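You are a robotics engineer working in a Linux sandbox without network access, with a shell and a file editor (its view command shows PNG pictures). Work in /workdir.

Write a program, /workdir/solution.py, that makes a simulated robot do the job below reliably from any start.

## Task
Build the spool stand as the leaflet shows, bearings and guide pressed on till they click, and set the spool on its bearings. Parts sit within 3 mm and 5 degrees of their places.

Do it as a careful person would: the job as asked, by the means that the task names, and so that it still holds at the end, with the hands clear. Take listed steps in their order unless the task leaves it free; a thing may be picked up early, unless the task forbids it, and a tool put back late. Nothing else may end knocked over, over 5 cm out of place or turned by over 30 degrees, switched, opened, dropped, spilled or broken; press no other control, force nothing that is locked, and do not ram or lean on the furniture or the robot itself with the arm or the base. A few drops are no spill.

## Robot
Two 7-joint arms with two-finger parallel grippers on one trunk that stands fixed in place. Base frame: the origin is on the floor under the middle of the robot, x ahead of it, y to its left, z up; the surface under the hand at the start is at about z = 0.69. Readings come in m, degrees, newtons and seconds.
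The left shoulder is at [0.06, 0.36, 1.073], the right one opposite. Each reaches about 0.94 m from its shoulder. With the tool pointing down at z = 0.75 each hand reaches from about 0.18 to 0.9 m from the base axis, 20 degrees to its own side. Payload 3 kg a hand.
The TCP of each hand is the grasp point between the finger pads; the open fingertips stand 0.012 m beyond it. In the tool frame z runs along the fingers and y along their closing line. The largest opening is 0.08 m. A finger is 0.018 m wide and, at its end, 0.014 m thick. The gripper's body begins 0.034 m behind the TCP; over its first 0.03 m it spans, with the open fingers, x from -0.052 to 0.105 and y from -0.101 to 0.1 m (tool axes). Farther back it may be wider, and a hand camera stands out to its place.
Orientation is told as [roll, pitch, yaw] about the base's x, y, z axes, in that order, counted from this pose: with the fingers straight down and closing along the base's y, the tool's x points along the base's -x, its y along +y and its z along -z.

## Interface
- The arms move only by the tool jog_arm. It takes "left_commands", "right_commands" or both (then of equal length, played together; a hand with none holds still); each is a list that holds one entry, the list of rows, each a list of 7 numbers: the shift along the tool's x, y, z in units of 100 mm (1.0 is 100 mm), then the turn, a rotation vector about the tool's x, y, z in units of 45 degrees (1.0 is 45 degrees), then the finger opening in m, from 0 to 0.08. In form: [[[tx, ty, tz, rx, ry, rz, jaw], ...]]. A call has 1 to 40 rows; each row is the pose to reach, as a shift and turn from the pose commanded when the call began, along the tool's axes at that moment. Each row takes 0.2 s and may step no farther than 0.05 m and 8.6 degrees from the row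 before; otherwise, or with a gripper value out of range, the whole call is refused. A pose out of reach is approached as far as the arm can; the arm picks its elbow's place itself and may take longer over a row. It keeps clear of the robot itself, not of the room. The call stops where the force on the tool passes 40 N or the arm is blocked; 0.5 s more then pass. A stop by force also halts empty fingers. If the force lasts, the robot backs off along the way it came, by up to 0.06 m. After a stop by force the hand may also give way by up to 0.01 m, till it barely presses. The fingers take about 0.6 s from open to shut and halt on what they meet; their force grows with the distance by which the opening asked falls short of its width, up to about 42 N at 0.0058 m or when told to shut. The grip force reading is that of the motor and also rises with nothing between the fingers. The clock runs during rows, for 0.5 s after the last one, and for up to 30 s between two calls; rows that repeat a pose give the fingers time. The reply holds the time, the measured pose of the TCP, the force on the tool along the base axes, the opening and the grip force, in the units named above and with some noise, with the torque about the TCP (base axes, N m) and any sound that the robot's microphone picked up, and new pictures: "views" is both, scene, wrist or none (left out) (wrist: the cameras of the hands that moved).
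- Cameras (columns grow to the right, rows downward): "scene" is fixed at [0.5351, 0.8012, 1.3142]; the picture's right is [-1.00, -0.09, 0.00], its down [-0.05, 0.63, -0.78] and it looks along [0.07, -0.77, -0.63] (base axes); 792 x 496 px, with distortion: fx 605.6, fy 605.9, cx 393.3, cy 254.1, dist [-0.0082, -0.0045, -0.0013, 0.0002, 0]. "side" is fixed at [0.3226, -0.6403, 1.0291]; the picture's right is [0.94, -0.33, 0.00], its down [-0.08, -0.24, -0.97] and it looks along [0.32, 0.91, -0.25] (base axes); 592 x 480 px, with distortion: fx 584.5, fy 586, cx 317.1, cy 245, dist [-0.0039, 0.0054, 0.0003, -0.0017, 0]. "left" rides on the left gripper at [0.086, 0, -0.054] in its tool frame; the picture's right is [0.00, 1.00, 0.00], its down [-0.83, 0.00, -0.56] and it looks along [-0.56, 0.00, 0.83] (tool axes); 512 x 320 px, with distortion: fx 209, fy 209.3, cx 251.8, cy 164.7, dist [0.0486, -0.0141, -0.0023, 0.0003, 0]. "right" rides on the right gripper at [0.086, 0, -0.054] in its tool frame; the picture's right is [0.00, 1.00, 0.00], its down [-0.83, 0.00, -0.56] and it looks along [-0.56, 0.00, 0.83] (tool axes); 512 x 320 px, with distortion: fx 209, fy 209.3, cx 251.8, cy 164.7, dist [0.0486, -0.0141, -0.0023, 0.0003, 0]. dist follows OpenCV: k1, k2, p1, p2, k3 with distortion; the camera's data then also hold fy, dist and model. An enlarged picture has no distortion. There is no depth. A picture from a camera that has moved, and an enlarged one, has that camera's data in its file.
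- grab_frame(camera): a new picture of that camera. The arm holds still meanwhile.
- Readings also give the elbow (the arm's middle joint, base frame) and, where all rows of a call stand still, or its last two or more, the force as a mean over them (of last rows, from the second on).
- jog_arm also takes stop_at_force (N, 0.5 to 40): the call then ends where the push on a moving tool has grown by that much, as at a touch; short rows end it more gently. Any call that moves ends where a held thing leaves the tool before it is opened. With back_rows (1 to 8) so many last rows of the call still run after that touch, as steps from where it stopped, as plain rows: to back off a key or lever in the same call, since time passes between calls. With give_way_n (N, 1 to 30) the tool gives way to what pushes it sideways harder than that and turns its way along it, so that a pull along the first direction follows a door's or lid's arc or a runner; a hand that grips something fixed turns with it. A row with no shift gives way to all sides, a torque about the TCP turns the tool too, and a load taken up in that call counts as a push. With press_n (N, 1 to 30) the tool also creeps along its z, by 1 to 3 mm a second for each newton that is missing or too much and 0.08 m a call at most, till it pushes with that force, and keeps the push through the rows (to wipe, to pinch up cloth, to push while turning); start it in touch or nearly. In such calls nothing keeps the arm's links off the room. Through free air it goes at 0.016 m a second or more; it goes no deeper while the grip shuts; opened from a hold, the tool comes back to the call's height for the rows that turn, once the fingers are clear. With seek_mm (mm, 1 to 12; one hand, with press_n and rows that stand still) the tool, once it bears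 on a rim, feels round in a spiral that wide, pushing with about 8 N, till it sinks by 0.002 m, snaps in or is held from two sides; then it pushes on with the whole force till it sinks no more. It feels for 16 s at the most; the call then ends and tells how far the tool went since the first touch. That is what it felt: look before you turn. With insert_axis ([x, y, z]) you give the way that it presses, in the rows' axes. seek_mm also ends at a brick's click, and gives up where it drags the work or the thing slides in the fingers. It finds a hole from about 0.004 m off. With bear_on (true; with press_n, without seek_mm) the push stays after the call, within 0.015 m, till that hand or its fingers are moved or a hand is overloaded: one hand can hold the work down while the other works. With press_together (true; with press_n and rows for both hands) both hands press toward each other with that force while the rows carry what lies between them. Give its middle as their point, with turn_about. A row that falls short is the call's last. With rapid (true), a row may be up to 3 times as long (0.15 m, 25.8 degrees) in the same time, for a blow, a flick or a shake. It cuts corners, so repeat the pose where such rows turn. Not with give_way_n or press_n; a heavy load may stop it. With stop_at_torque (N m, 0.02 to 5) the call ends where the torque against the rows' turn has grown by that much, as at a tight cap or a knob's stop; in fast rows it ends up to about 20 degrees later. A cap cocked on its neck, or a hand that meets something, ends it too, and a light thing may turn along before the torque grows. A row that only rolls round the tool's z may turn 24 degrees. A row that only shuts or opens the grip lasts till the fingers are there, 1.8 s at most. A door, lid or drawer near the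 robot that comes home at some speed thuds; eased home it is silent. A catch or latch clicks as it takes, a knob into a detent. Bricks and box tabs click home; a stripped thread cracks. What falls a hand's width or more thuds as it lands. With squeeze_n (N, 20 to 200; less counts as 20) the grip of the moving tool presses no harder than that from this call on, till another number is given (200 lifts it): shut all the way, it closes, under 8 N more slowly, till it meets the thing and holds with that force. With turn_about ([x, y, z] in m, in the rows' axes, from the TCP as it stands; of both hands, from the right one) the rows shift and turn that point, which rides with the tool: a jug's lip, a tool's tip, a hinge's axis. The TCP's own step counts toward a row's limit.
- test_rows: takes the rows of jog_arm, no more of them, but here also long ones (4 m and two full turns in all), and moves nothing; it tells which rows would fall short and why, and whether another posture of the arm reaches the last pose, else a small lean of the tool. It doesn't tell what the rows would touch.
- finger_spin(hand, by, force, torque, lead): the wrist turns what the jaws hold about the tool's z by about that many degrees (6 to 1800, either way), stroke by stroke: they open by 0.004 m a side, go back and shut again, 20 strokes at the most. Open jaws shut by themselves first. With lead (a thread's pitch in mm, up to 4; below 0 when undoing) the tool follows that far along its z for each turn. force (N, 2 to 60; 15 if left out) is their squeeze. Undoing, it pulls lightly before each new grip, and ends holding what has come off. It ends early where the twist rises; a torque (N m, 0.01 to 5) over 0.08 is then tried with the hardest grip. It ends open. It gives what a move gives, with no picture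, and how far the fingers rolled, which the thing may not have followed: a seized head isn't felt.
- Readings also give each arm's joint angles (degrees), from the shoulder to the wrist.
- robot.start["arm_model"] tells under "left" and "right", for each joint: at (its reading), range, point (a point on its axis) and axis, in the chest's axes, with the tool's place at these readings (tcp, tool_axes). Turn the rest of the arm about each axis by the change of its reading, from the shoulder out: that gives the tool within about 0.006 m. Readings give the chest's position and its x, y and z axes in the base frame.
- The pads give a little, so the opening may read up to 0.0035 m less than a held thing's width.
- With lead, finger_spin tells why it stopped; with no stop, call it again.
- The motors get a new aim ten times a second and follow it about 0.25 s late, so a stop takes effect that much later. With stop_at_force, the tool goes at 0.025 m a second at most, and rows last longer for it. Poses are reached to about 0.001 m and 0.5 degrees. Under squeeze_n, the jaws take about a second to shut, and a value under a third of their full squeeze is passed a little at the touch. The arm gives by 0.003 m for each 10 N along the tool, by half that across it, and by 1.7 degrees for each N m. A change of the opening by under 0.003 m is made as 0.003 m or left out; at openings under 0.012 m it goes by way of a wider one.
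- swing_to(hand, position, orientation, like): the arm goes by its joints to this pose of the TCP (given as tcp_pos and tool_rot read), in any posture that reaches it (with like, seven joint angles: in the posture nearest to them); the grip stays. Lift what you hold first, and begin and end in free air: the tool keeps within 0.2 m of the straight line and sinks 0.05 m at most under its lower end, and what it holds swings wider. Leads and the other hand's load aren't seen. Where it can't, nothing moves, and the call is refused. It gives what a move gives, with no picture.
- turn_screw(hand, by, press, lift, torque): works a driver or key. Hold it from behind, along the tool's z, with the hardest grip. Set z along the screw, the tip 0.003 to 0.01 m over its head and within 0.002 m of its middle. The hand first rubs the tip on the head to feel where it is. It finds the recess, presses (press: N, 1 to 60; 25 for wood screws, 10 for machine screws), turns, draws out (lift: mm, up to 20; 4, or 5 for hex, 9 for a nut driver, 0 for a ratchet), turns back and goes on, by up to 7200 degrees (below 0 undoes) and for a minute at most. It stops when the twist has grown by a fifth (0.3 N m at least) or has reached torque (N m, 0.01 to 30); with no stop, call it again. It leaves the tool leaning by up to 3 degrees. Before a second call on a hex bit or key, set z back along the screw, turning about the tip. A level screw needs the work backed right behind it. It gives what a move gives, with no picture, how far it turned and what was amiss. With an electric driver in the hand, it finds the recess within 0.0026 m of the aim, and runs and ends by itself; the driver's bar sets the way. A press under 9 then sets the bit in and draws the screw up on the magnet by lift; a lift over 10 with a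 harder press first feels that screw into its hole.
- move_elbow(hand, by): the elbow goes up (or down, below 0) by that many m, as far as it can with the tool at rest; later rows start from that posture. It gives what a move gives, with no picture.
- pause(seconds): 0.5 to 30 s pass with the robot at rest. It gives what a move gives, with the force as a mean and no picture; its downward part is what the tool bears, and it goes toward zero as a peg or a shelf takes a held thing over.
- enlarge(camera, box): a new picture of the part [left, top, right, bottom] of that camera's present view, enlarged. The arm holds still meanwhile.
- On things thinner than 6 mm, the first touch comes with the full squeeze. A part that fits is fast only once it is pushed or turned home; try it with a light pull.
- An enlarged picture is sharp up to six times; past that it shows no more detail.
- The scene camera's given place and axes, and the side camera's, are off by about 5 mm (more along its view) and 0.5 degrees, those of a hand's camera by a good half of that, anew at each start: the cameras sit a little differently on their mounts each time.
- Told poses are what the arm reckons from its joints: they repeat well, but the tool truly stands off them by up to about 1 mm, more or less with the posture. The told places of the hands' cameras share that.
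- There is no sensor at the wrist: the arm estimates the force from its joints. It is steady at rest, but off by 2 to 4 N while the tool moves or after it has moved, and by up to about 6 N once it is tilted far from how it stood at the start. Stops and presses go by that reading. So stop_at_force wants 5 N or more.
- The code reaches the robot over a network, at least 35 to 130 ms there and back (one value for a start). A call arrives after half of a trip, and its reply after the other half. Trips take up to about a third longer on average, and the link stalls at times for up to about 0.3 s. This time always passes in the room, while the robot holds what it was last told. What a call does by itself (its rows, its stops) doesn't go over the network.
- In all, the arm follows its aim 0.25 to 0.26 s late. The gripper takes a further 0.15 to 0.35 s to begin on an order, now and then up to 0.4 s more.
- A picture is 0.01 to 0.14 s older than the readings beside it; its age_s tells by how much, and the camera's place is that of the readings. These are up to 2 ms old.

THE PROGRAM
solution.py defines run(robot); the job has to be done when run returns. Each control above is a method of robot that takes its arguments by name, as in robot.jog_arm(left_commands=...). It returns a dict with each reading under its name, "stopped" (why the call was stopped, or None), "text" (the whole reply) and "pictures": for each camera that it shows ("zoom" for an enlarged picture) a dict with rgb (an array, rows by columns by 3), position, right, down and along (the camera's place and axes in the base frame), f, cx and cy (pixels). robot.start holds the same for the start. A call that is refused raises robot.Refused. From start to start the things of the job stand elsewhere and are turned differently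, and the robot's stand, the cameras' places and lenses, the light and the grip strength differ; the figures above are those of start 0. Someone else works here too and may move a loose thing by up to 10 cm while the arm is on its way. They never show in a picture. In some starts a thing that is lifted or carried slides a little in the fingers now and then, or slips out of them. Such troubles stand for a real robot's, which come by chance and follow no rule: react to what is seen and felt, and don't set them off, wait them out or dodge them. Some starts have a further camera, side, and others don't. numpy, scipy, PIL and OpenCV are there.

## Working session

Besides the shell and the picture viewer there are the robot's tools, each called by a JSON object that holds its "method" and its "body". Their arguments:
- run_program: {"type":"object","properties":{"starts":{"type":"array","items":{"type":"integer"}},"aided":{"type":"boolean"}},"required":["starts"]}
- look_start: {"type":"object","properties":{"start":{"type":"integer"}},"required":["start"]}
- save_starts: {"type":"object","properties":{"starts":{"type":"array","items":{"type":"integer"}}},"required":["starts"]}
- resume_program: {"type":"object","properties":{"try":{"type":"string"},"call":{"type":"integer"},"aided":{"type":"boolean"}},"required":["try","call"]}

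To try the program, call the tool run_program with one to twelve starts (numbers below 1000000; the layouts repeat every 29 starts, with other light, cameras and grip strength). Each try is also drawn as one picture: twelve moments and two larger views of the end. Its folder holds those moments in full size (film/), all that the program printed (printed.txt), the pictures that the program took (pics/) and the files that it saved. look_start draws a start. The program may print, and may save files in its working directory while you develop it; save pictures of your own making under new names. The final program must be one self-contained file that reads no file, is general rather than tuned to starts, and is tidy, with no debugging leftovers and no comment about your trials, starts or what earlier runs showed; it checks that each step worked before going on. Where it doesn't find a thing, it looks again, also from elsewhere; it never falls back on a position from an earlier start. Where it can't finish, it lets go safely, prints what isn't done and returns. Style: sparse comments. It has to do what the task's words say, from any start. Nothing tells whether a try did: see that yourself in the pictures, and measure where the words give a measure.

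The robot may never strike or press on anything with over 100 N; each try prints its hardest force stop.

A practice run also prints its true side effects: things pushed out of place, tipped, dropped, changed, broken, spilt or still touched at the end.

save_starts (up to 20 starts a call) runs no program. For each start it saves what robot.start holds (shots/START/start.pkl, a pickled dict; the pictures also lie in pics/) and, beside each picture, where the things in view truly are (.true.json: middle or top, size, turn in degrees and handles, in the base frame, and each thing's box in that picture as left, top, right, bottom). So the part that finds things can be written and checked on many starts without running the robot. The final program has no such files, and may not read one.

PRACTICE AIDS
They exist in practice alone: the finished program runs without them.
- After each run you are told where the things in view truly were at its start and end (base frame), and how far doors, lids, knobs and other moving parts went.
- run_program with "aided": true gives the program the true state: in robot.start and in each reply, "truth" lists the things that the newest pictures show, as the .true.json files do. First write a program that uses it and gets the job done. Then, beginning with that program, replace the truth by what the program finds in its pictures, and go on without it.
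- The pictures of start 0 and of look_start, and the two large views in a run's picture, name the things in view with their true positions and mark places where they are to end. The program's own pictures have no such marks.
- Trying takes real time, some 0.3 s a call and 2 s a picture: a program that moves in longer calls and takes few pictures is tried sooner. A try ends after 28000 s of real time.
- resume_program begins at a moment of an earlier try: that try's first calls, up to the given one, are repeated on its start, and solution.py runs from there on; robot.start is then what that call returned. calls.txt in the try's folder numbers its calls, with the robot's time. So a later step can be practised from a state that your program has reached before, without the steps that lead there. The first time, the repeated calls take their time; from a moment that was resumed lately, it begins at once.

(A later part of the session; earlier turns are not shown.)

```bash
cd /workdir; sed -n 331,610p src/h_job.py; cat src/g_push.py src/z_run.py
```

```text
        def pegged(bearing):
            return abs(bearing.height - PEG_LEVEL) < 1e-6

        for bearing in sorted(self.room.all("bearing"), key=lambda b: (not b.askew, pegged(b), -b.place[1])):
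            grasps = round_grasps(-0.0035 * UP, 0.008 if pegged(bearing) else 0.0098)
            if not pegged(bearing):
                grasps += [grasp @ shift(x, 0, 0) for x in (-0.0035, 0.0035) for grasp in grasps[:72]]
            try:
                return self.pick(self.left, bearing, grasps, 0.04, (0.017, 0.024))
            except NoRoom:
                continue
            except Missing:
                self.room.things.remove(bearing)
        for bearing in itertools.filterfalse(pegged, self.room.all("bearing")):
            self.nudge(bearing)
        raise Trouble("no loose bearing is to be had")

    def set_bearing(self, frame, pin):
        """After a miss it tries further along the camera's view, where the picture tells least."""
        arm = self.left

        def tool(yaw, height, along=0):
            at = frame.level @ flat(*pin + UP * (PIN_TOP + BEARING_HEIGHT + height), yaw) @ inv(arm.load.at)
            return shift(*heading(bearing_of(at[:3, 0])) * along) @ at

        yaw = 30 * self.best(arm, [tool(yaw, 0) for yaw in range(0, 360, 30)], 0.034, [frame])
        self.travel(arm, tool(yaw, 0.012))
        for along in (0, 0.0012, -0.0012, 0.0024, -0.0024):
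            self.see_load(arm)
            self.see(arm, frame)
            arm.move(tool(yaw, 0.002, along), step=0.003)
            if self.lower(arm, tool(yaw, -0.006, along), 8, MM) < 0.0035:
                return self.let_go(arm, 0.034, 0.015)
            arm.move(tool(yaw, 0.012), step=0.004)
        raise Trouble("the bearing does not go onto its pin")

    def check_pins(self, frame):
        """The gaps of a frame's bearings. A bearing that lies cocked on a pin is noted as a loose one."""
        arm, tools = self.left, [raised(frame.level @ frame_grasps(s)[0], 0.05) for s in (-1, 1)]
        self.travel(arm, tools[self.best(arm, tools, OPEN)], OPEN)
        picture = self.see(arm, frame)
        gaps = bearing_gaps(picture, frame.at)
        frame.points = frame_cloud([gap is not None for gap in gaps])
        for pin in (put(frame.level, pin + UP * 0.016) for pin, gap in zip(PINS, gaps) if gap is None and self.troubled):
            at, share = any_bearing(picture, pin, 0.012)
            if share > AGREEMENT["bearing"]:
                twins = [bearing for bearing in self.room.all("bearing") if apart(bearing.at, at)[0] < 0.018]
                self.room.things = [thing for thing in self.room.things if thing not in twins] + [Thing("bearing", at, askew=True)]
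        return gaps

    def fit_bearings(self, frame):
        """Each bearing is pressed at least once: one that has merely dropped onto its pin looks seated."""
        for again in range(4):
            gaps = self.check_pins(frame)
            if again and all(gap is not None and gap < 0.0012 for gap in gaps):
                return
            for pin, gap in zip(PINS, gaps):
                if gap is None:
                    self.fetch_bearing()
                    frame.points = np.concatenate([frame.points, CLOUDS["bearing"] + pin + UP * BEARING_TOP])
                    self.set_bearing(frame, pin)
                if not again or gap is None or gap >= 0.0012:
                    self.press(put(frame.level, pin + UP * BEARING_TOP), range(0, 360, 30), 0.012, 34, frame)
        raise Trouble("the bearings do not go home")

    def insert(self, hole, foot, corner, pitch, moves):
        """Corner first: it dips into the hole till it touches; then the moves draw it against the walls and stand it up.

        A move gives mm beyond the hole's corner, mm below the touch, roll and pitch. Returns how deep the part then goes."""
        arm, sign = self.left, np.sign(corner)

        def tool(dx, dy, depth, roll=0, tip=0):
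            tilt = turn("x", -sign[1] * roll) @ turn("y", sign[0] * tip)
            at = shift(*corner + np.array([sign[0] * dx, sign[1] * dy, -depth]) * MM) @ tilt @ shift(*-corner)
            return self.base.level @ hole @ at @ inv(arm.load.at @ foot)

        arm.move(tool(-2.5, -2.5, -4, 12, pitch), step=0.004)
        touch = 4 - self.lower(arm, tool(-2.5, -2.5, 4, 12, pitch), 6, MM) / MM
        way = [np.linspace(a, b, 5)[1:] for a, b in zip([(-2.5, -2.5, 0, 12, pitch), *moves], moves)]
        arm.feel(*(tool(*move + (0, 0, touch, 0, 0)) for move in np.concatenate(way)), step=MM)
        return 0.008 - self.lower(arm, tool(moves[-1][0] - 0.5, moves[-1][1] - 0.5, 8), 8, MM)

    def fetch_frame(self, seat):
        """Fits a frame's bearings and passes it from hand to hand till the left one holds it upright."""
        left, right = self.arms
        if not self.room.all("frame"):
            raise Trouble("no loose frame is in sight")
        frame = min(self.room.all("frame"), key=lambda frame: (not frame.askew, frame.place[1]))
        if not frame.askew:
            self.fit_bearings(frame)
        self.fitted = True
        s = min((-1, 1), key=lambda s: self.costs(left, [raised(seat @ frame_grasps(s)[2], 0.005)], 0.03, [self.base])[0])
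        waist, end, faces = frame_grasps(s)
        if tilt_of(frame.level) > 90:
            waist, end = (OVER @ grasp for grasp in frame_grasps(-s)[:2])
        self.pick(left, frame, self.waist_grasps(frame, s), 0.036, (0.015, 0.025))
        self.travel(left, FRAME_MEETING @ inv(waist) @ inv(left.load.at))
        self.hand_over(left, right, end, 0.03, (0.004, 0.011), 0.036)
        right.move(FRAME_MEETING @ inv(faces) @ inv(right.load.at))
        self.hand_over(right, left, faces, 0.03, (0.004, 0.011), 0.03)
        self.travel(right, REST["right"])

    def stand_frame(self, hole):
        arm = self.left
        if not arm.load:
            self.clear_frames()
            self.place_base()
            self.fetch_frame(self.base.level @ hole @ inv(FRAME_FOOT))
        for _ in range(3):
            self.travel(arm, self.base.level @ raised(hole, 0.016) @ inv(arm.load.at @ FRAME_FOOT))
            self.see_load(arm)
            self.see(arm, self.base)
            if self.insert(hole, FRAME_FOOT, np.array([np.sign(arm.load.at[0, 0]) * 0.06, 0.004, 0]), 5, INTO_SLOT) > 0.0045:
                return self.let_go(arm, 0.022, 0.045)
        raise Trouble("the frame does not go into its slot")

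    def build_side(self, side):
        """A press on the frame's waist tells whether it is in its slot; one that stands proud is set in anew."""
        arm, hole = self.left, flat(SLOT_X, side * SLOT_Y, 0, 90 - 90 * side)
        seat = raised(hole, -SLOT_DEPTH) @ inv(FRAME_FOOT)
        for _ in range(3):
            if side not in self.built:
                self.stand_frame(hole)
                self.built[side] = Thing("frame", seat)
            self.see(arm, self.base)
            yaw = bearing_of(self.base.at[:3, 0])
            proud = self.press(put(self.base.level @ seat, 0.02 * Y), (yaw, yaw + 180), 0, 15, self.base)
            if abs(proud) < 0.002:
                self.fitted = False
                return
            del self.built[side]
            if proud < 0:
                break
            self.room.things.append(Thing("frame", self.base.level @ raised(seat, proud), askew=True))
            self.pick(arm, self.room.things[-1], [shift(0, MM, 0) @ frame_grasps(s)[2] for s in (-1, 1)], 0.024, (0.004, 0.011))
        raise Trouble("the frame does not sit in its slot")

    def feel_foot(self, beside):
        """The camera sees the held guide edge-on; a touch on the base tells how far along that view its foot is."""
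        arm = self.left
        self.travel(arm, self.base.level @ raised(beside, 0.016) @ inv(arm.load.at))
        self.see_load(arm)
        self.see(arm, self.base)
        tool = self.base.level @ beside @ inv(arm.load.at)
        longer = self.lower(arm, raised(tool, -0.012), 6, MM) - 0.012
        view = arm.load.place - arm.mount[:3, 3]
        arm.load.at = shift(*view * longer / -(tool[2, :3] @ view)) @ arm.load.at
        arm.feel(raised(arm.aim, 0.006), step=0.004)

    def stand_guide(self):
        arm = self.left
        if not arm.load:
            guide = self.room.one("guide")
            for _ in range(5):
                guide = self.move_aside(guide) if guide.askew else guide
            grasps = [hold((0, 0, 0.062), yaw, lean) for yaw in (90, -90) for lean in range(0, 41, 5)]
            self.pick(arm, guide, grasps, 0.034, (0.006, 0.013))
        holes = [flat(SOCKET_X, 0, 0, yaw) for yaw in (0, 180)]
        hole = holes[self.best(arm, [self.base.level @ hole @ inv(arm.load.at) for hole in holes], 0.03, [self.base])]
        toward = np.sign(inv(self.base.level @ hole)[:3, :3] @ (arm.shoulder - self.base.place))
        for _ in range(4):
            self.feel_foot(hole @ shift(0, -0.016 * toward[1], 0))
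            depth = self.insert(hole, np.eye(4), toward * (0.005, 0.005, 0), 12, INTO_SOCKET)
            if depth > 0.0025:
                self.push_down(raised(arm.aim, depth - SOCKET_DEPTH), 34)
                return self.let_go(arm, 0.03, 0.04)
        raise Trouble("the guide does not go into its socket")

    def plant_guide(self):
        arm = self.left
        if "guide" not in self.built:
            arm.sounds = ""
            self.stand_guide()
            self.built["guide"] = Thing("guide", shift(SOCKET_X, 0, -SOCKET_DEPTH))
        if "snap" not in arm.sounds:
            top = put(self.base.level, (SOCKET_X, 0, EYE + 0.011 - SOCKET_DEPTH))
            if abs(self.press(top, range(0, 360, 30), 0, 38, self.base)) > 0.002:
                del self.built["guide"]
                raise Trouble("the guide does not click home")

    def fetch_spool(self):
        left, right = self.arms
        spool, widths = self.room.one("spool"), (0.04, 0.05)
        grasps = [spool_grasp(lean) @ flip for lean in range(-50, 51, 5) for flip in (np.eye(4), FLIP)]
        if self.costs(left, [spool.level @ g for g in grasps], OPEN, [spool]).min() < 60:
            return self.pick(left, spool, grasps, OPEN, widths)
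        self.travel(left, REST["left"])
        self.pick(right, spool, grasps, OPEN, widths)
        self.travel(right, SPOOL_MEETING @ turn("y", -50) @ spool_grasp(0))
        at = right.pose @ right.load.at
        wanted = pose(SPOOL_MEETING[:3, :3], at[:3, 3]) @ turn("y", 50) @ spool_grasp(0) @ FLIP
        self.hand_over(right, left, inv(at) @ wanted, OPEN, widths, OPEN)
        self.travel(right, REST["right"])

    def spool_seated(self):
        arm, spool, seat = self.left, self.room.one("spool"), self.seat
        if apart(spool.at, seat)[0] > 0.04:
            return False
        views = [raised(seat @ spool_grasp(lean) @ flip, 0.06) for lean in (0, 20, -20) for flip in (np.eye(4), FLIP)]
        self.travel(arm, min(views, key=lambda view: self.costs(arm, [view], OPEN)[0] + apart(view, arm.aim)[1]), OPEN)
        self.see(arm, spool)
        off = inv(seat) @ spool.at
        return (abs(off[:3, 3]) < (0.012, 0.008, 0.006)).all() and abs(off[1, 1]) > np.cos(np.radians(5))

    def lower_spool(self):
        """One flange first, which pushes its frame upright, as the frames can lean inward."""
        arm = self.left
        seats = [flat(SLOT_X, 0, SPOOL_HEIGHT, yaw) @ turn("y", roll) for yaw in (0, 180) for roll in range(-180, 180, 10)]
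        seat = seats[self.best(arm, [self.base.level @ at @ inv(arm.load.at) for at in seats], OPEN, [self.base])]

        def tool(side, out, up, roll=0):
            pivot = np.array([SLOT_X, side * 0.023, 0.025])
            tilt = shift(*pivot + (0, side * out * MM, up * MM)) @ turn("x", -side * roll) @ shift(*-pivot)
            return self.base.level @ tilt @ seat @ inv(arm.load.at)

        views = [tool(side, 130, 20) @ shift(0.04, 0, 0) for side in (1, -1)]
        views.sort(key=lambda view: self.costs(arm, [view], arm.width)[0] + 100 * apart(view, arm.aim)[0])
        for side in (1, -1, 1):
            self.travel(arm, views[0])
            self.see_load(arm)
            if np.linalg.norm(arm.load.place) > 0.063:
                raise Trouble("the spool has slid out to the fingertips")
            self.see(arm, self.base)
            self.travel(arm, tool(side, -4, 30, 12))
            arm.feel(tool(side, -4, 7.5, 12), tool(side, 3.5, 7.5, 12), tool(side, 3.5, 7.5), tool(side, 0.5, 5), step=0.0015)
            if self.lower(arm, tool(side, 0.3, -7), 7, MM) < 0.011:
                self.room.things.append(Thing("spool", arm.pose @ arm.load.at, askew=True))
                return self.let_go(arm, OPEN, 0.05)
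            arm.feel(tool(side, 0, 40), step=0.005)
        raise Trouble("the spool does not go between the frames")

    def load_spool(self):
        if not self.left.load:
            if self.spool_seated():
                return
            self.fetch_spool()
        self.lower_spool()
        if not self.spool_seated():
            raise Trouble("the spool does not rest on its bearings")

    def attempt(self, name, step):
        trouble = None
        for _ in range(TRIES):
            try:
                if trouble:
                    load = self.left.load
                    self.recover(isinstance(trouble, Missing) and load and load.kind != "bearing")
                step()
                return True
            except self.mishaps as why:
                trouble = why
                print(f"{name}: {why}")
        return False

    def withdraw(self):
        for arm in self.arms:
            with contextlib.suppress(*self.mishaps):
                self.back_off(arm)
            with contextlib.suppress(*self.mishaps):
                if arm.load:
                    self.put_away(arm)
            with contextlib.suppress(*self.mishaps):
                if arm.load:
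                    self.lower(arm, raised(arm.aim, TABLE - put(arm.pose, arm.load.cloud)[:, 2].min() - 0.01), 6)
                    self.let_go(arm, min(OPEN, arm.width + 0.016))
                self.travel(arm, REST[arm.name])

    def work(self):
        steps = [("finding the parts", lambda: (self.calibrate(), self.look_round())),
                 ("the first frame", lambda: self.build_side(1)), ("the second frame", lambda: self.build_side(-1)),
                 ("the guide", self.plant_guide), ("the spool", self.load_spool)]
        while steps and self.attempt(*steps[0]):
            del steps[0]
        self.withdraw()
        print("Not done: " + ", ".join(name for name, _ in steps) if steps else "The stand is built and carries the spool.")


# ---------------------------------------------------------------- towing the base, which is too wide to grip

HOOK_POINTS = (-0.069, -0.026, -0.017, -0.008, 0, 0.008, 0.017, 0.026, 0.045)


def hooks(x, side):
    """Tool poses, in the base's axes, that dip a corner of one open finger into a slot; the most upright first."""
    tools, tips = [], np.array([(a, b, 0.012) for a in (-0.009, 0.009) for b in (-OPEN / 2 - 0.014, OPEN / 2 + 0.014)])
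    for along, across, yaw in itertools.product((10, -10, 25, -25, 40, -40), (27, 40), (0, 90, 180, 270)):
        if along * x > -0.1:
            tool = turn("y", along) @ turn("x", -side * across) @ hold((0, 0, 0), yaw)
            corner = min(put(tool, tips), key=lambda p: p[2])
            tools.append(shift(*(x, side * (SLOT_Y + MM), 0) - corner) @ tool)
    return tools


def plan_tow(room, arm, goals):
    """The straight tow, in line with its middle, that takes the base nearest to a goal: hook and shift."""
    base, goals, tows = room.one("base"), cKDTree(goals[:, :2]), []
    outline, others = base.cloud[::3, :2], cKDTree(np.concatenate([t.cloud[:, :2] for t in room.things if t is not base]))
    least = min(0.012, others.query(outline)[0].min() - MM)
    for x, side in itertools.product(HOOK_POINTS, (-1, 1)):
        ray = np.outer(np.arange(36) * 0.01, base.level[:3, :3] @ unit((x, side * SLOT_Y, 0)))
        free = (others.query(ray[:, None, :2] + outline)[0].min(1) > least) & (inset(room.top, base.place + ray) > 0.07)
        ray = ray[np.logical_and.accumulate(free)]
        left_over = goals.query((base.place + ray)[:, :2])[0].clip(0.007)
        if len(ray) < 2 or left_over.argmin() < 2:
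            continue
        ray = ray[:left_over.argmin() + 1]
        tools = hooks(x, side)
        entry = room.clearance(arm, [raised(base.level @ t, h) for t in tools for h in (0, 0.04)], OPEN, [base])
        for tool in [t for t, gap in zip(tools, entry.reshape(-1, 2).min(1)) if gap > 0.006][:8]:
            gaps = room.clearance(arm, [shift(*end) @ base.level @ tool for end in ray], OPEN, [base])
            end = np.logical_and.accumulate(gaps > 0.005).sum() - 1
            tilt = np.arccos(-tool[2, 2])
            tows.append((left_over[end] + 0.02 * tilt + 0.1 * abs(x) + 0.0002 * end, end, (tool, ray[end])))
    tows = [tow for tow in tows if tow[1] > 1]
    if not tows:
        raise Trouble("there is no way to tow the base within reach")
    return min(tows, key=lambda tow: tow[0])[2]


def run(robot):
    Job(robot).work()
```

```bash
cd /workdir; cat dev/off.py dev/ev.sh dev/res.sh dev/hooks.py dev/x_run.py; ls runs | tail; ls runs/042_start19 | head -30
```

```text
from lib import *
class Fake:
    class Refused(Exception): pass
    def __init__(s,n,st):
        s.start={**pickle.load(open(f'/workdir/shots/{n%29 if not os.path.exists(f"/workdir/shots/{n}") else n}/start.pkl','rb')),**st['readings']}
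def offline(run,call):
    st=pickle.load(open(f'/workdir/runs/{run}/state{call:03d}.pkl','rb'))
    def und(d):
        if d: t=Thing(*d[:3]); t.height=d[3]; return t
    j=Job(Fake(int(run.split('start')[1]),st)); j.room.top=st['top']; j.fitted=st['fitted']; j.room.things=[und(t) for t in st['things']]; j.built.update({k:und(t) for k,t in st['built'].items()})
    for b in j.room.all('base'): b.parts=j.built.values()
    for a,d in zip(j.arms,st['arms']): a.__dict__.update(d,load=und(d['load']))
    return j
#!/bin/bash
# ev.sh rundir [from] [to]: events only
sed 's/  */ /g' /workdir/runs/$1/log.txt | awk -v a=${2:-0} -v b=${3:-9999} '{n=substr($1,2)+0; if(n>=a&&n<=b)print}' | grep -E '>>|<<|ROOM|any[0-9]|FORCED|PRINT|HEARD' | grep -v -E 'lower |see_load|find_bear|>> (make_out|look_round|set_down|fetch_|fit_bear|press|insert|place_base)' | sed 's/.*HEARD/   HEARD/; s/{.heard.*} heard://' | cut -c1-${4:-150}
#!/bin/bash
# res.sh run call firststep laststep+1 'DROPS dict'
echo "RES = ('$1', $2, $3, $4); DROPS = ${5:-{\}}" > /tmp/drops.py; /workdir/dev/mk.sh dev/hooks.py /tmp/drops.py dev/x_drop.py dev/x_run.py dev/x_res.py


# ---- development hooks
import pickle, time as _time
np.set_printoptions(precision=2, suppress=True, linewidth=200)
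_log = open('log.txt', 'w'); _n = [0]; _calls=[0]
def log(*a):
    __import__('builtins').print(f'[{_calls[0]}]', *a, file=_log); _log.flush()
def P(p):
    return f'{np.round(p[:3,3]*1000,2)} rpy{np.round(Rotation.from_matrix(p[:3,:3]).as_euler("xyz",degrees=True),2)}'
_fit = fit
def fit(picture, shape, guess, slack, reach, *a, **k):
    pictures = [picture]
    at, share = _fit(picture, shape, guess, slack, reach, *a, **k)
    _n[0] += 1
    for j, p in enumerate(pictures):
        im = p.rgb[:, :, ::-1].clip(0, 255).astype(np.uint8).copy()
        pt = shape.seen_from(put(inv(at), p.camera[:3, 3]))[0]
        for u in p.project(put(at, pt)):
            if abs(u).max() < 5000: cv2.circle(im, tuple(np.round(u).astype(int)), 1, (0, 255, 0), -1)
        cv2.putText(im, f'{share:.2f}', (440, 15), 0, 0.5, (0, 255, 255))
        cv2.imwrite(f'fit{_n[0]:03d}_{j}.jpg', im)
    d = untwist(inv(guess) @ at)
    log(f'fit{_n[0]}', shape.colour, f'share {share:.2f}', P(at), 'moved', d[:3] * 1000, np.degrees(d[3:]))
    pickle.dump(([dict(vars(p), rgb=p.rgb.clip(0,255).astype(np.uint8)) for p in pictures], guess, slack, reach, at), open(f'fit{_n[0]:03d}.pkl', 'wb'))
    return at, share
class Spy:
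    def __init__(s, robot): s.robot, s.start, s.Refused = robot, robot.start, robot.Refused; s.truth = list(robot.start.get('truth', []))
    def __getattr__(s, name):
        def call(**k):
            r = getattr(s.robot, name)(**k); _calls[0] += 1
            if r.get('truth'): s.truth = r['truth']
            if name not in ('enlarge', 'grab_frame', 'test_rows'):
                h = k.get('hand') or ('left' if 'left_commands' in k else 'right')
                extra = [l for l in r['text'].split('\n') if not l.startswith(('time', 'left_', 'right_', 'chest','stops so far')) and 'joints allow' not in l]
                log('   ', name[:3], h[0], f"t={r['time']}", np.array(r[h + '_tcp_pos']) * 1000, np.array(r[h + '_tool_rot']), 'F', np.array(r[h + '_ft_force']), 'w', r[h + '_gripper_width'], 'q', np.array(r[h + '_joint angles']).astype(int)[[2, 3, 6]], *(['HEARD', {a: b for a, b in r.items() if 'heard' in a or 'sound' in a}] if 'heard' in r['text'] else []),
                    {a: b for a, b in k.items() if 'commands' not in a} or '', ' | '.join(extra).replace('the force on the tool changed by as much as was asked; the commanded pose now lies on the row\'s line, as far along as the tool got','touch')[:300])
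            return r
        return call
def truth(robot, name):
    return [t for t in robot.start['truth'] if name in t['name']]
def tframe(t):
    return flat(*t['centre'][:2], 0.694, t['yaw']) @ shift(0, -0.025, 0)
def tool(point, yaw, lean=0):
    return flat(*point, yaw) @ turn('y', lean) @ DOWN
def snap(arm, name, points=None, margin=0.01):
    p = arm.photo(points, margin); cv2.imwrite(name + '.png', p.rgb[:, :, ::-1].clip(0, 255).astype(np.uint8)); return p
def settle(arm, target, tol=0.15 * MM):
    for _ in range(5):
        e = target[:3, 3] - arm.pose[:3, 3]
        if np.linalg.norm(e) < tol: break
        arm.move(shift(*e) @ arm.aim)
def resumed(robot, n):
    robot = Spy(robot); s = pickle.load(open(f'/workdir/shots/{n}/start.pkl', 'rb'))
    robot.start = {**s, **{k: v for k, v in robot.start.items() if k != 'pictures'}}
    return robot

_near = fit_near
def fit_near(picture, shape, guess, slack, reach, others):
    global fit
    at, share = fit(picture, shape, guess, slack, reach)
    if share < 0.55:
        keep, fit = fit, _fit
        far, more = _near(picture, shape, guess, slack, reach, others); fit = keep
        if more > share: log('<< near', round(share, 2), round(more, 2), np.round(apart(guess, far), 3)); fit(picture, shape, far, slack, reach / 4); return far, more
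    return at, share
def _traced(cls, name):
    f = getattr(cls, name)
    def g(self, *a, **k):
        log('>>', name, *[getattr(x, 'kind', getattr(x, 'name', '')) or (x if isinstance(x, (int, float)) else '') for x in a])
        if name in _SAVE: save_state(self)
        try: r = f(self, *a, **k)
        except Trouble as e: log('!!', name, e); raise
        if name in ('look_round',): log('ROOM', *[f'{t.kind}{np.round(t.place*1000).astype(int)}{bearing_of(t.at[:3,0]):.0f}' + (f'/tilt{tilt_of(t.at):.0f}' if t.askew else '') for t in self.room.things if t.kind not in ('cradle','leaflet','board') and abs(t.height-PEG_LEVEL)>1e-6])
        if name == 'make_out': log('<< make_out', a[0].kind, P(a[0].at), a[0].askew, f'tilt {tilt_of(a[0].at):.0f}')
        if name == 'spool_seated' and self.room.all('spool'): log('<< seated', r, P(inv(self.base.level @ shift(SLOT_X, 0, SPOOL_HEIGHT)) @ self.room.one('spool').at))
        if name in ('press', 'lower', 'insert'): log('<<', name, round(float(r) * 1000, 2))
        return r
    setattr(cls, name, g)
for _name in 'nudge check_pins look_round move_aside put_away make_out place_base fit_bearings fetch_bearing set_bearing insert build_side plant_guide load_spool press lower pick hand_over set_down see_load recover feel_foot find_bearings fetch_frame spool_seated lower_spool'.split(): _traced(Job, _name)
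_SAVE = 'move_aside place_base fit_bearings set_bearing build_side plant_guide load_spool hand_over recover feel_foot insert look_round'.split()
_gaps = bearing_gaps
def bearing_gaps(*a):
    r = _gaps(*a); log('<< gaps', [x if x is None else round(float(x) * 1000, 2) for x in r]); return r
_quiet = [False]
_any = any_pose
def any_pose(picture, kind):
    global fit
    keep, fit = fit, _fit
    t = _time.time(); at, share = _any(picture, kind); fit = keep
    _n[0] += 1; log(f'any{_n[0]}', kind, f'share {share:.2f} {_time.time()-t:.1f}s')
    pickle.dump(([dict(vars(picture), rgb=picture.rgb.clip(0,255).astype(np.uint8))], kind, None, None, at), open(f'any{_n[0]:03d}.pkl', 'wb'))
    im = picture.rgb[:, :, ::-1].clip(0, 255).astype(np.uint8).copy(); im[picture.hidden > 0] //= 2
    if at is not None:
        for u in picture.project(put(at, SHAPES[kind].seen_from(put(inv(at), picture.camera[:3, 3]))[0])): cv2.circle(im, tuple(np.round(u).astype(int)), 1, (0, 255, 0), -1)
    cv2.putText(im, f'{share:.2f}', (440, 15), 0, 0.5, (0, 255, 255)); cv2.imwrite(f'any{_n[0]:03d}.jpg', im)
    return at, share
def _dump(t): return t and (t.kind, t.at, t.askew, t.height)
def _undump(d):
    if d: t = Thing(*d[:3]); t.height = d[3]; return t
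def save_state(j):
    pics = {a.name: dict(j.left.robot.start['pictures'][a.name], rgb=None) for a in j.arms}
    pickle.dump(dict(pics=pics, top=j.room.top, fitted=j.fitted, things=[_dump(t) for t in j.room.things], built={k: _dump(t) for k, t in j.built.items()}, readings={k: v for k, v in j.left.readings.items() if k not in ('pictures', 'truth')},
        arms=[dict(mount=a.mount, white=a.white, aim=a.aim, jaw=a.jaw, held=getattr(a, 'held', 0), load=_dump(a.load)) for a in j.arms]), open(f'state{_calls[0]:03d}.pkl', 'wb'))
def restore(robot, run, call):
    st = pickle.load(open(f'/workdir/runs/{run}/state{call:03d}.pkl', 'rb')); robot = Spy(robot); _calls[0] = call
    robot.start = {**st['readings'], **robot.start, 'pictures': {k: dict(p, rgb=np.zeros((320, 512, 3))) for k, p in st['pics'].items()}}
    j = Job(robot); j.troubled = True; j.room.top, j.fitted = st["top"], st["fitted"]; j.room.things = [_undump(t) for t in st['things']]; j.built.update({k: _undump(t) for k, t in st['built'].items()})
    for b in j.room.all('base'): b.parts = j.built.values()
    for a, d in zip(j.arms, st['arms']): a.__dict__.update(d, load=_undump(d['load']))
    return j
_play = Arm.play
def play(self, path, **o):
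    r = _play(self, path, **o)
    d = self.pose[:3, 3] - self.aim[:3, 3]
    if np.linalg.norm(d) > 0.0015: log('      off', np.round(d * 1000, 1), round(apart(self.aim, self.pose)[1], 1))
    return r
Arm.play = play
def _once(name):
    f = globals()[name]
    def g(picture, *a):
        global fit
        if fit is _fit: return f(picture, *a)
        keep, fit = fit, _fit
        try: at, share = f(picture, *a)
        finally: fit = keep
        _n[0] += 1; log(f'fit{_n[0]}', name, f'share {share:.2f}', P(at), f'tilt {tilt_of(at):.0f}')
        im = picture.rgb[:, :, ::-1].clip(0, 255).astype(np.uint8).copy()
        for u in picture.project(BEARING.points(at)):
            if abs(u).max() < 5000: cv2.circle(im, tuple(np.round(u).astype(int)), 1, (0, 255, 0), -1)
        cv2.putText(im, f'{share:.2f}', (440, 15), 0, 0.5, (0, 255, 255)); cv2.imwrite(f'fit{_n[0]:03d}_0.jpg', im)
        pickle.dump(([dict(vars(picture), rgb=picture.rgb.clip(0,255).astype(np.uint8))], a, None, None, at), open(f'fit{_n[0]:03d}.pkl', 'wb'))
        return at, share
    globals()[name] = g
_once('fit_bearing'); _once('any_bearing')

class Halt(Exception): pass
_tr=[0]
def print(*a):
    import builtins; builtins.print(*a); log('PRINT', *a)
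    _tr[0] += not any(w in str(a) for w in ('forced', 'slipped', 'built'))
    if _tr[0] > 4: raise Halt
def run(robot):
    try: Job(Spy(robot)).work()
    except Halt: pass
039_start17
039_start18
040_start16
041_start16
042_start19
042_start20
042_start21
042_start22
042_start23
042_start24
any028.jpg
any028.pkl
any029.jpg
any029.pkl
any094.jpg
any094.pkl
any148.jpg
any148.pkl
any151.jpg
any151.pkl
any162.jpg
any162.pkl
calls.txt
film
film.png
fit001.pkl
fit001_0.jpg
fit002.pkl
fit002_0.jpg
fit003.pkl
fit003_0.jpg
fit004.pkl
fit004_0.jpg
fit005.pkl
fit005_0.jpg
fit006.pkl
fit006_0.jpg
fit007.pkl
fit007_0.jpg
fit008.pkl
```

```bash
cd /workdir; cat src/a_geom.py; sed -n 1,175p src/e_survey.py
```

```text
import contextlib
import copy
import itertools

import cv2
import numpy as np
from scipy.ndimage import gaussian_filter1d
from scipy.spatial import ConvexHull, cKDTree
from scipy.spatial.transform import Rotation

MM, TABLE = 0.001, 0.69
X, Y, UP = np.eye(3)


class Trouble(Exception):
    """A step did not work; the caller may look again and retry."""


# ---------------------------------------------------------------- poses (4 x 4)

def pose(rot=None, pos=(0, 0, 0)):
    out = np.eye(4)
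    if rot is not None:
        out[:3, :3] = rot
    out[:3, 3] = pos
    return out


def shift(x, y, z):
    return pose(None, (x, y, z))


def turn(axis, degrees):
    axis = np.eye(3)["xyz".index(axis)] if isinstance(axis, str) else unit(axis)
    return pose(Rotation.from_rotvec(axis * np.radians(degrees)).as_matrix())


def facing(x, z, pos):
    return pose(np.stack([x, np.cross(z, x), z], 1), pos)


def twist(x):
    return pose(Rotation.from_rotvec(x[3:]).as_matrix(), x[:3])


def untwist(p):
    return np.r_[p[:3, 3], Rotation.from_matrix(p[:3, :3]).as_rotvec()]


def inv(p):
    return pose(p[:3, :3].T, -p[:3, :3].T @ p[:3, 3])


def put(p, points):
    return np.asarray(points) @ p[:3, :3].T + p[:3, 3]


def unit(v):
    v = np.asarray(v, float)
    return v / np.maximum(np.linalg.norm(v, axis=-1, keepdims=True), 1e-12)


def heading(degrees):
    return np.array([np.cos(np.radians(degrees)), np.sin(np.radians(degrees)), 0.0])


def bearing_of(v):
    return float(np.degrees(np.arctan2(v[1], v[0])))


def wrap(degrees):
    return (degrees + 180) % 360 - 180


def flat(x, y, z, yaw):
    return shift(x, y, z) @ turn("z", yaw)


def raised(p, height):
    return shift(0, 0, height) @ p


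def drawn_off(tool, height):
    """The tool this much higher, on a way that keeps its pads in their planes."""
    way = UP - tool[:3, 1] * tool[2, 1]
    return shift(*way * height / max(way[2], 0.3)) @ tool


def tilt_of(p):
    return np.degrees(np.arccos(np.clip(p[..., 2, 2], -1, 1)))


def apart(a, b):
    d = untwist(inv(a) @ b)
    return float(np.linalg.norm(d[:3])), float(np.degrees(np.linalg.norm(d[3:])))


def between(a, b, t):
    rot = a[:3, :3] @ twist(untwist(inv(a) @ b) * t)[:3, :3]
    return pose(rot, a[:3, 3] * (1 - t) + b[:3, 3] * t)


def stepped(poses, step):
    """The way through these poses, after the first, in steps of at most this length and 7 degrees."""
    path = []
    for a, b in zip(poses, poses[1:]):
        far, turned = apart(a, b)
        count = int(max(far / step, turned / 7)) + 1
        path += [between(a, b, (k + 1) / count) for k in range(count)]
    return path


DOWN = pose(np.diag([-1.0, 1.0, -1.0]))
FLIP, OVER = turn("z", 180), turn("y", 180)
CAMERA = pose(np.array([[0, -0.8273, -0.5617], [1, 0, 0], [0, -0.5617, 0.8273]]), (0.086, 0, -0.054))
CAMERA[:3, :3] = Rotation.from_matrix(CAMERA[:3, :3]).as_matrix()


def hold(point, yaw, lean=0):
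    """Tool pose at a point: fingers down, camera toward yaw + 180, the hand leaning toward yaw."""
    return flat(*point, yaw) @ turn("y", lean) @ DOWN


OPEN, STRETCHED = 0.08, 40


# ---------------------------------------------------------------- the overview

AREA = grid(0.32, 0.64, 0, step=0.004) + (0.72, 0.18, TABLE)
LEAFLET_LEAN = 27
BOARD_HEIGHT, BEARING_HEIGHT, ON_PEG, CRADLED = 0.004, 0.007, 0.015, 0.076
PEG_LEVEL = TABLE + BOARD_HEIGHT + ON_PEG


def footprint(outline, gap):
    """Points inside a flat outline, and points round it at this gap."""
    points = grid(0.16, 0.16, 0, step=0.003)
    contour = (np.array(outline) / MM).astype(np.float32)
    depth = np.array([cv2.pointPolygonTest(contour, tuple(p[:2] / MM), True) for p in points]) * MM
    return tuple(p[np.linspace(0, len(p) - 1, 60).astype(int)]
                 for p in (points[(depth > 0.002) & (depth < 0.014)], points[abs(depth + gap) < 0.0015]))


def white_point(picture):
    uv = picture.project(grid(0.1, 0.25, 0, step=0.005) + (0.72, 0.25, TABLE))
    colours = picture.sample(uv)[picture.shows(uv)]
    colour = np.median(colours[colours.min(1) >= np.median(colours.min(1))], 0)
    return colour / colour.mean()


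class Survey:
    """Finds the things roughly in one overview from each hand. What is found is hidden from later searches."""

    def __init__(self, pictures):
        self.pictures, self.light, self.grey, self.bare = pictures, [], [], []
        for picture in pictures:
            rgb, uv = picture.rgb, picture.project(AREA)
            light = rgb.mean(-1) / np.percentile(picture.sample(uv)[picture.shows(uv)].mean(-1), 70)
            colour = np.ptp(rgb, axis=-1) / (rgb.max(-1) + 1)
            green = (rgb[..., 1] - rgb[..., ::2].max(-1)) / (rgb[..., 1] + 1)
            shade = 1 - light / (cv2.morphologyEx(light, cv2.MORPH_CLOSE, np.ones((35, 35))) + 0.01)
            self.light.append(light)
            self.grey.append(((shade - 0.12) / 0.15).clip(0, 1) * (colour < 0.4) * (light > 0.2))
            self.bare.append(((light > 0.55) & (shade < 0.15) & (colour < 0.16) & (green < 0.03)).astype(np.float32))
        patch = (self.look(self.bare, AREA) > 0.4).reshape(len(np.unique(AREA[:, 0])), -1).astype(np.uint8)
        _, labels, stats, _ = cv2.connectedComponentsWithStats(cv2.morphologyEx(patch, cv2.MORPH_OPEN, np.ones((3, 3))))
        self.top = ConvexHull(AREA[labels.ravel() == 1 + stats[1:, cv2.CC_STAT_AREA].argmax(), :2])
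        self.area = AREA[inset(self.top, AREA) > -0.01]

    def colour(self, name):
        return [((tint(p.rgb, name) - 0.3) / 0.35).clip(0, 1) for p in self.pictures]

    def look(self, fields, points):
        total, count = 0.0, 0
        for picture, field in zip(self.pictures, fields):
            uv = picture.project(points)
            shown = picture.shows(uv)
            total, count = total + shown * picture.sample(uv, field), count + shown
        return total / np.maximum(count, 1)

    def hide(self, thing):
        for picture in self.pictures:
            picture.hide(thing.cloud)
        return thing

    def search(self, fields, height, inside, outside, yaws, spacing=1, others=None):
        """The score and pose at which the fields cover most inside points, and (the others) fewest outside ones."""
        seeds = self.area + UP * height
        seeds = seeds[self.look(fields, seeds) > 0.4][::spacing]
        best = (0.0, None)
        for yaw in yaws if len(seeds) else ():
            score = self.look(fields, seeds[:, None] + put(turn("z", yaw), inside)).mean(1)
            hopeful = np.argsort(-score)[:100]
            score = score[hopeful] - self.look(others or fields, seeds[hopeful, None] + put(turn("z", yaw), outside)).mean(1)
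            if score.max() > best[0]:
                best = (score.max(), flat(*seeds[hopeful[score.argmax()]], yaw))
        return best

    def sharpen(self, kind, *guesses):
        thing = Thing(kind, guesses[0])
        fits = [fit(p, SHAPES[kind], guess, (0.007, 0.007, 0, 0, 0, 4), 0.01) for p in self.pictures for guess in guesses]
        thing.at = max(fits, key=lambda f: f[1])[0]
        return thing

    def spool(self, height):
        """An upright spool with its middle this high over the table."""
        def arc(radius, offsets, angles):
            return np.array([(radius * np.sin(a), y, radius * np.cos(a) - 0.064) for y in offsets for a in np.radians(angles)])

        inside = arc(0.064, (-0.012, 0, 0.012), range(-110, 21, 10))
        outside = np.concatenate([arc(0.07, (-0.027, 0.027), range(-100, 21, 15)), arc(0.076, (-0.012, 0, 0.012), (-130, -120, 35, 45))])
        score, at = self.search(self.colour("purple"), height + 0.064, inside, outside, range(-90, 90, 4))
        return [self.sharpen("spool", raised(at, -0.064))] if score > 0.4 else []

    def leaflet(self):
        """Found by the fine dark line along its foot."""
        lines = []
        for light in self.light:
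            ridge = cv2.morphologyEx(np.log(cv2.blur(light, (3, 1)) + 0.03), cv2.MORPH_BLACKHAT, np.ones((7, 1)))
            lines.append((ridge / 0.05).clip(0, 1) * (light > 0.5))
        foot = grid(0, 0.21, 0, step=0.007)
        score, at = self.search(lines, 0, foot, foot - 0.012 * X, range(-25, 26), 3)
        return [self.hide(Thing("leaflet", at @ turn("y", LEAFLET_LEAN)))] if score > 0.3 else []

    def base(self):
        score, at = self.search(self.colour("blue"), 0.009, *footprint(BASE_OUTLINE, 0.012), range(0, 180, 5), 3)
        if score < 0.3:
            return []
        at = raised(at, BASE_HEIGHT - 0.009)
        return [self.sharpen("base", at, at @ FLIP)]

    def patch(self, kind):
        """Where a part's colour shows, whatever its pose."""
        score, at = self.search(self.colour(SHAPES[kind].colour), 0.012, grid(0.012, 0.012, 0, step=0.004), UP[None], [0])
        return [self.hide(Thing(kind, at @ shift(*-CLOUDS[kind].mean(0)), askew=True))] if score > 0.2 else []

    def frames(self, count):
        found, marks = [], footprint(FRAME_OUTLINE - (0, 0.01), 0.009)
        for _ in range(count):
            score, at = self.search(self.colour("orange"), PLATE / 2, *marks, range(0, 360, 6))
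            found += [self.hide(self.sharpen("frame", at @ shift(0, -0.01, 0)))] if score > 0.4 else self.patch("frame")
        return found

    def board(self):
        marks = footprint(box(-0.128, 0.128, -0.02, 0.02), 0.008)
        score, at = self.search(self.grey, BOARD_HEIGHT, *marks, range(-180, 0, 2), 2, [1 - bare for bare in self.bare])
        return [Thing("board", at)] if score > 0.3 else []

    def guide(self, yaw):
        post = np.array([(0, 0, z) for z in np.arange(-0.045, 0.008, 0.003)])
        score, at = self.search(self.colour("teal"), EYE, post, np.array([(0, 0, 0.03), (0, 0, -0.08)]), [yaw])
        return [Thing("guide", at @ shift(0, 0, BOARD_HEIGHT - EYE))] if score > 0.6 else self.patch("guide")


def any_pose(picture, kind):
    """The pose of a part that may have fallen anyhow, and the share of its edges that agree."""
    shape, random = SHAPES[kind], np.random.default_rng(0)
    coloured = cv2.blur(tint(picture.rgb, shape.colour), (3, 3)) > 0.5
    mask = cv2.morphologyEx((coloured & (picture.hidden == 0)).astype(np.uint8), cv2.MORPH_OPEN, np.ones((5, 5)))
    if mask.sum() < 200:
        return None, 0.0
    far = 0.012 * picture.f / (picture.camera[2, 3] - TABLE)
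    mask = cv2.morphologyEx(mask, cv2.MORPH_CLOSE, cv2.getStructuringElement(cv2.MORPH_ELLIPSE, (int(far) * 3 // 2 | 1,) * 2))
    rim = max(cv2.findContours(mask, cv2.RETR_EXTERNAL, cv2.CHAIN_APPROX_NONE)[0], key=cv2.contourArea)
    mask = cv2.fillPoly(0 * mask, [rim], 1)
    rim = rim[np.linspace(0, len(rim) - 1, 60).astype(int), 0].astype(np.float32)
    off = cv2.distanceTransform(1 - (mask | picture.hidden), cv2.DIST_L2, 3)
    points = shape.points(np.eye(4))
    middle = points.mean(0)
    points = (points - middle)[np.linspace(0, len(points) - 1, 110).astype(int)]
    centre = np.argwhere(mask).mean(0)[::-1]

    def costs(turns, places):
        world = np.einsum("nij,pj->npi", turns.as_matrix(), points) + places[:, None]
        uv = picture.project(world).astype(np.float32)
        missed = np.sqrt(sum((uv[:, :, None, k] - rim[:, k]) ** 2 for k in range(2)).min(1))
        aloft = (abs(world[..., 2].min(1) - TABLE - 0.008) - 0.01).clip(0)
        return (picture.sample(uv, off).clip(0, far).mean(1) + missed.clip(0, far).mean(1)) / far + 20 * aloft

    def settle(turns, freedom):
        heights = TABLE + 0.008 * freedom[2] - (turns.as_matrix()[:, 2] @ points.T).min(1)
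        places = picture.on_level(centre, heights[:, None])
        best = np.argsort(costs(turns, places))[:20]
        for spread in np.geomspace(1, 0.15, 12):
            again = np.repeat(best, 25)
            noise = random.normal(size=(len(again), 6)) * freedom * spread * (np.arange(len(again)) % 25 > 0)[:, None]
            turns, places = Rotation.from_rotvec(noise[:, 3:] * 0.15) * turns[again], places[again] + noise[:, :3] * 0.005
            cost = costs(turns, places).reshape(-1, 25)
            best = (np.arange(len(cost)) * 25 + cost.argmin(1))[np.argsort(cost.min(1))]
        return [pose(turns[k].as_matrix(), places[k]) @ shift(*-middle) for k in best[:6]]

    square = [Rotation.from_euler("z", yaw, degrees=True) * Rotation.create_group("O") for yaw in range(0, 90, 9)]
    guesses = []
    for turns, freedom in ((Rotation.concatenate(square), (1, 1, 0, 0, 0, 1)), (Rotation.random(3000, random), (1,) * 6)):
        for axis in range(3):
            guesses += settle(turns[abs(turns.as_matrix()[:, 2]).argmax(1) == axis], np.array(freedom))
    fits = [fit(picture, shape, guess, (0.006, 0.006, 0.006, 8, 8, 8), 0.004) for guess in guesses]
    return max(fits, key=lambda f: f[1] - costs(Rotation.from_matrix([f[0][:3, :3]]), put(f[0], [middle]))[0])
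```

```bash
cd /workdir; sed 's/  */ /g' runs/042_start19/log.txt | awk '{n=substr($1,2)+0; if(n>=196&&n<=222)print}' | cut -c1-260; sed -n 205,222p runs/042_start19/calls.txt | cut -c1-200
```

```text
[196] jog l t=444.3 [637.4 316.3 733.8] [ 12.4 -4.8 -75.7] F [-0.9 1. 1. ] w 0.0075 q [ 0 125 -77] 
[196] >> lower left 6 0.001
[197] jog l t=446.9 [637.6 316. 728.5] [ 12.5 -4.4 -75.5] F [-1.3 0.9 0.4] w 0.0075 q [ 0 124 -77] {'stop_at_force': 6} stopped in row 10 (left hand): touch
[197] << lower 2.55
[198] jog l t=455.0 [639.2 319.4 720.1] [ 0.3 0.3 -74.6] F [-2.6 -0.5 0.9] w 0.0075 q [ -3 116 -73] 
[198] >> lower left 8 0.001
[199] jog l t=456.2 [639.4 319.3 719.5] [ 0.3 -0.1 -74.6] F [-4.5 0.4 3.4] w 0.0075 q [ -2 116 -74] {'stop_at_force': 8} 
[199] off [ 0.1 -0.2 1.6] 0.3
[199] << lower 1.59
[199] << insert 6.41
[200] jog l t=458.0 [639.3 319.4 719.5] [ 0.3 -0.1 -74.6] F [-1.2 -1.4 -0.3] w 0.0215 q [ -2 116 -74] 
[200] off [-0. -0.1 1.6] 0.3
[201] jog l t=459.8 [639.1 319. 762.9] [ 0.2 0.4 -74.6] F [-0.4 0.2 -1.6] w 0.0215 q [ -3 118 -72] 
[202] fit74 blue share 0.99 [667.46 323.14 706.41] rpy[ -0.04 0.02 105.54] moved [2.51 0.37 0.41] [-0.04 0.02 0.45]
[202] >> press 0 15 base
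[203] jog l t=460.9 [639.2 319. 762.8] [ 0.2 0.4 -74.6] F [-0.5 0.1 -1.4] w 0.0215 q [ -3 118 -72] 
[204] jog l t=462.9 [643.8 303.4 757.9] [ 0. 0.3 -74.1] F [ 0.2 -0.1 -0.8] w 0.0 q [ -3 116 -71] 
[205] jog l t=464.7 [643.4 303.4 738.5] [ 0. 0.3 -74.1] F [-0.9 0. 0.7] w 0.0 q [ -3 115 -71] 
[205] >> lower left 15 0.001
[206] jog l t=469.0 [643.9 303.4 728.5] [ 0. 0.3 -74.1] F [-0.6 0.7 2.1] w 0.0 q [ -2 115 -71] {'stop_at_force': 15} stopped in row 18 (left hand): touch
[206] << lower 13.5
[207] jog l t=470.4 [643.4 303.2 757.8] [ 0. 0.3 -74.1] F [ 0. 1. -1.] w 0.0 q [ -2 116 -70] 
[207] << press 0.5
[207] >> build_side -1
[207] >> place_base
[207] >> fetch_frame 
[207] >> fit_bearings frame
[207] >> check_pins frame
[208] jog l t=471.5 [643.4 303.3 757.6] [ 0. 0.3 -74.1] F [-0.1 1.1 -1.1] w 0.0 q [ -2 116 -70] 
[209] jog l t=478.7 [620.8 766.2 755.9] [ 0.2 0.2 -60.5] F [ 0. -1.2 -0.4] w 0.0798 q [ -5 89 -100] 
[209] off [-2.8 -0.8 2.4] 0.5
[210] jog l t=479.9 [623.8 767.4 753.8] [ 0.2 0.2 -61. ] F [-1. -1. 0.9] w 0.0798 q [ -5 88 -100] 
[211] fit75 orange share 0.94 [633.8 772.19 694.31] rpy[ -0.05 0.01 119.33] moved [-0.38 -1.44 0.31] [-0.05 0.01 0.2 ]
[211] fit76 fit_bearing share 0.00 [629.95 721.85 709.8 ] rpy[ -0.05 0.01 119.33] tilt 0
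[211] fit77 fit_bearing share 0.00 [588.81 795.09 709.78] rpy[ -0.05 0.01 119.33] tilt 0
[211] << gaps [None, None]
[211] fit78 any_bearing share 0.00 [626.59 730.74 717.33] rpy[ 0. 10. 0.] tilt 10
[211] fit79 any_bearing share 0.00 [588.63 797.2 714.53] rpy[-20.83 -19.58 3.63] tilt 28
[211] >> fetch_bearing
[211] >> pick left bearing 0.04 
[212] jog l t=485.6 [623.8 767.4 753.8] [ 0.2 0.2 -61. ] F [-1.1 -0.8 0.8] w 0.0798 q [ -5 88 -100] 
[213] jog l t=494.6 [662.8 73.6 739. ] [ -0.2 0.1 -102.9] F [-0.3 -0.2 -0.3] w 0.0397 q [ 3 95 -74] 
[214] jog l t=496.0 [664.1 56.5 738.3] [ -0.2 0. -103.9] F [ 0.7 0.5 -0.6] w 0.0397 q [ 4 93 -74] 
[215] fit80 fit_bearing share 1.00 [664.85 58.29 709. ] rpy[ 0. 0. -74.] tilt 0
[216] jog l t=497.4 [664.8 57.9 730.5] [ -0.2 0. -103.9] F [ 0.6 0.6 -0.1] w 0.0397 q [ 3 92 -74] 
[216] >> lower left 
[217] jog l t=499.2 [664.5 58.3 713. ] [ -0.2 0. -103.9] F [-0.8 -0.2 0.3] w 0.0397 q [ 3 91 -74] {'stop_at_force': 10} 
[217] << lower -0.5
[218] jog l t=500.8 [664.5 58.3 712.9] [ -0.2 0. -103.9] F [-0.8 -0.3 0.4] w 0.0212 q [ 3 91 -74] 
[219] jog l t=502.6 [665.2 58.5 737.8] [ -0.2 0. -103.9] F [-1.1 0.2 -2.3] w 0.0212 q [ 4 93 -74] 
[219] >> set_bearing frame 
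[220] jog l t=511.3 [630.1 721.6 730.1] [ -0.3 0. -30.7] F [ 0.7 0.1 -0.9] w 0.0212 q [-11 92 -72] 
[221] jog l t=512.1 [630.2 721.4 730. ] [ -0.3 0. -30.8] F [ 0.7 0.1 -0.9] w 0.0212 q [-11 92 -72] 
[221] >> see_load left
[222] fit81 fit_bearing share 0.88 [630.42 721.27 726.43] rpy[-0.4 0.01 59.37] tilt 0
205 464.7 s jog_arm
206 469.0 s jog_arm
207 470.4 s jog_arm
208 471.5 s jog_arm
209 478.7 s jog_arm
210 479.9 s jog_arm
211 480.0 s enlarge
212 485.6 s jog_arm
213 494.6 s jog_arm
214 496.0 s jog_arm
215 496.1 s enlarge
216 497.4 s jog_arm
217 499.2 s jog_arm
218 500.8 s jog_arm
219 502.6 s jog_arm
220 511.3 s jog_arm
221 512.1 s jog_arm
222 512.2 s enlarge
```

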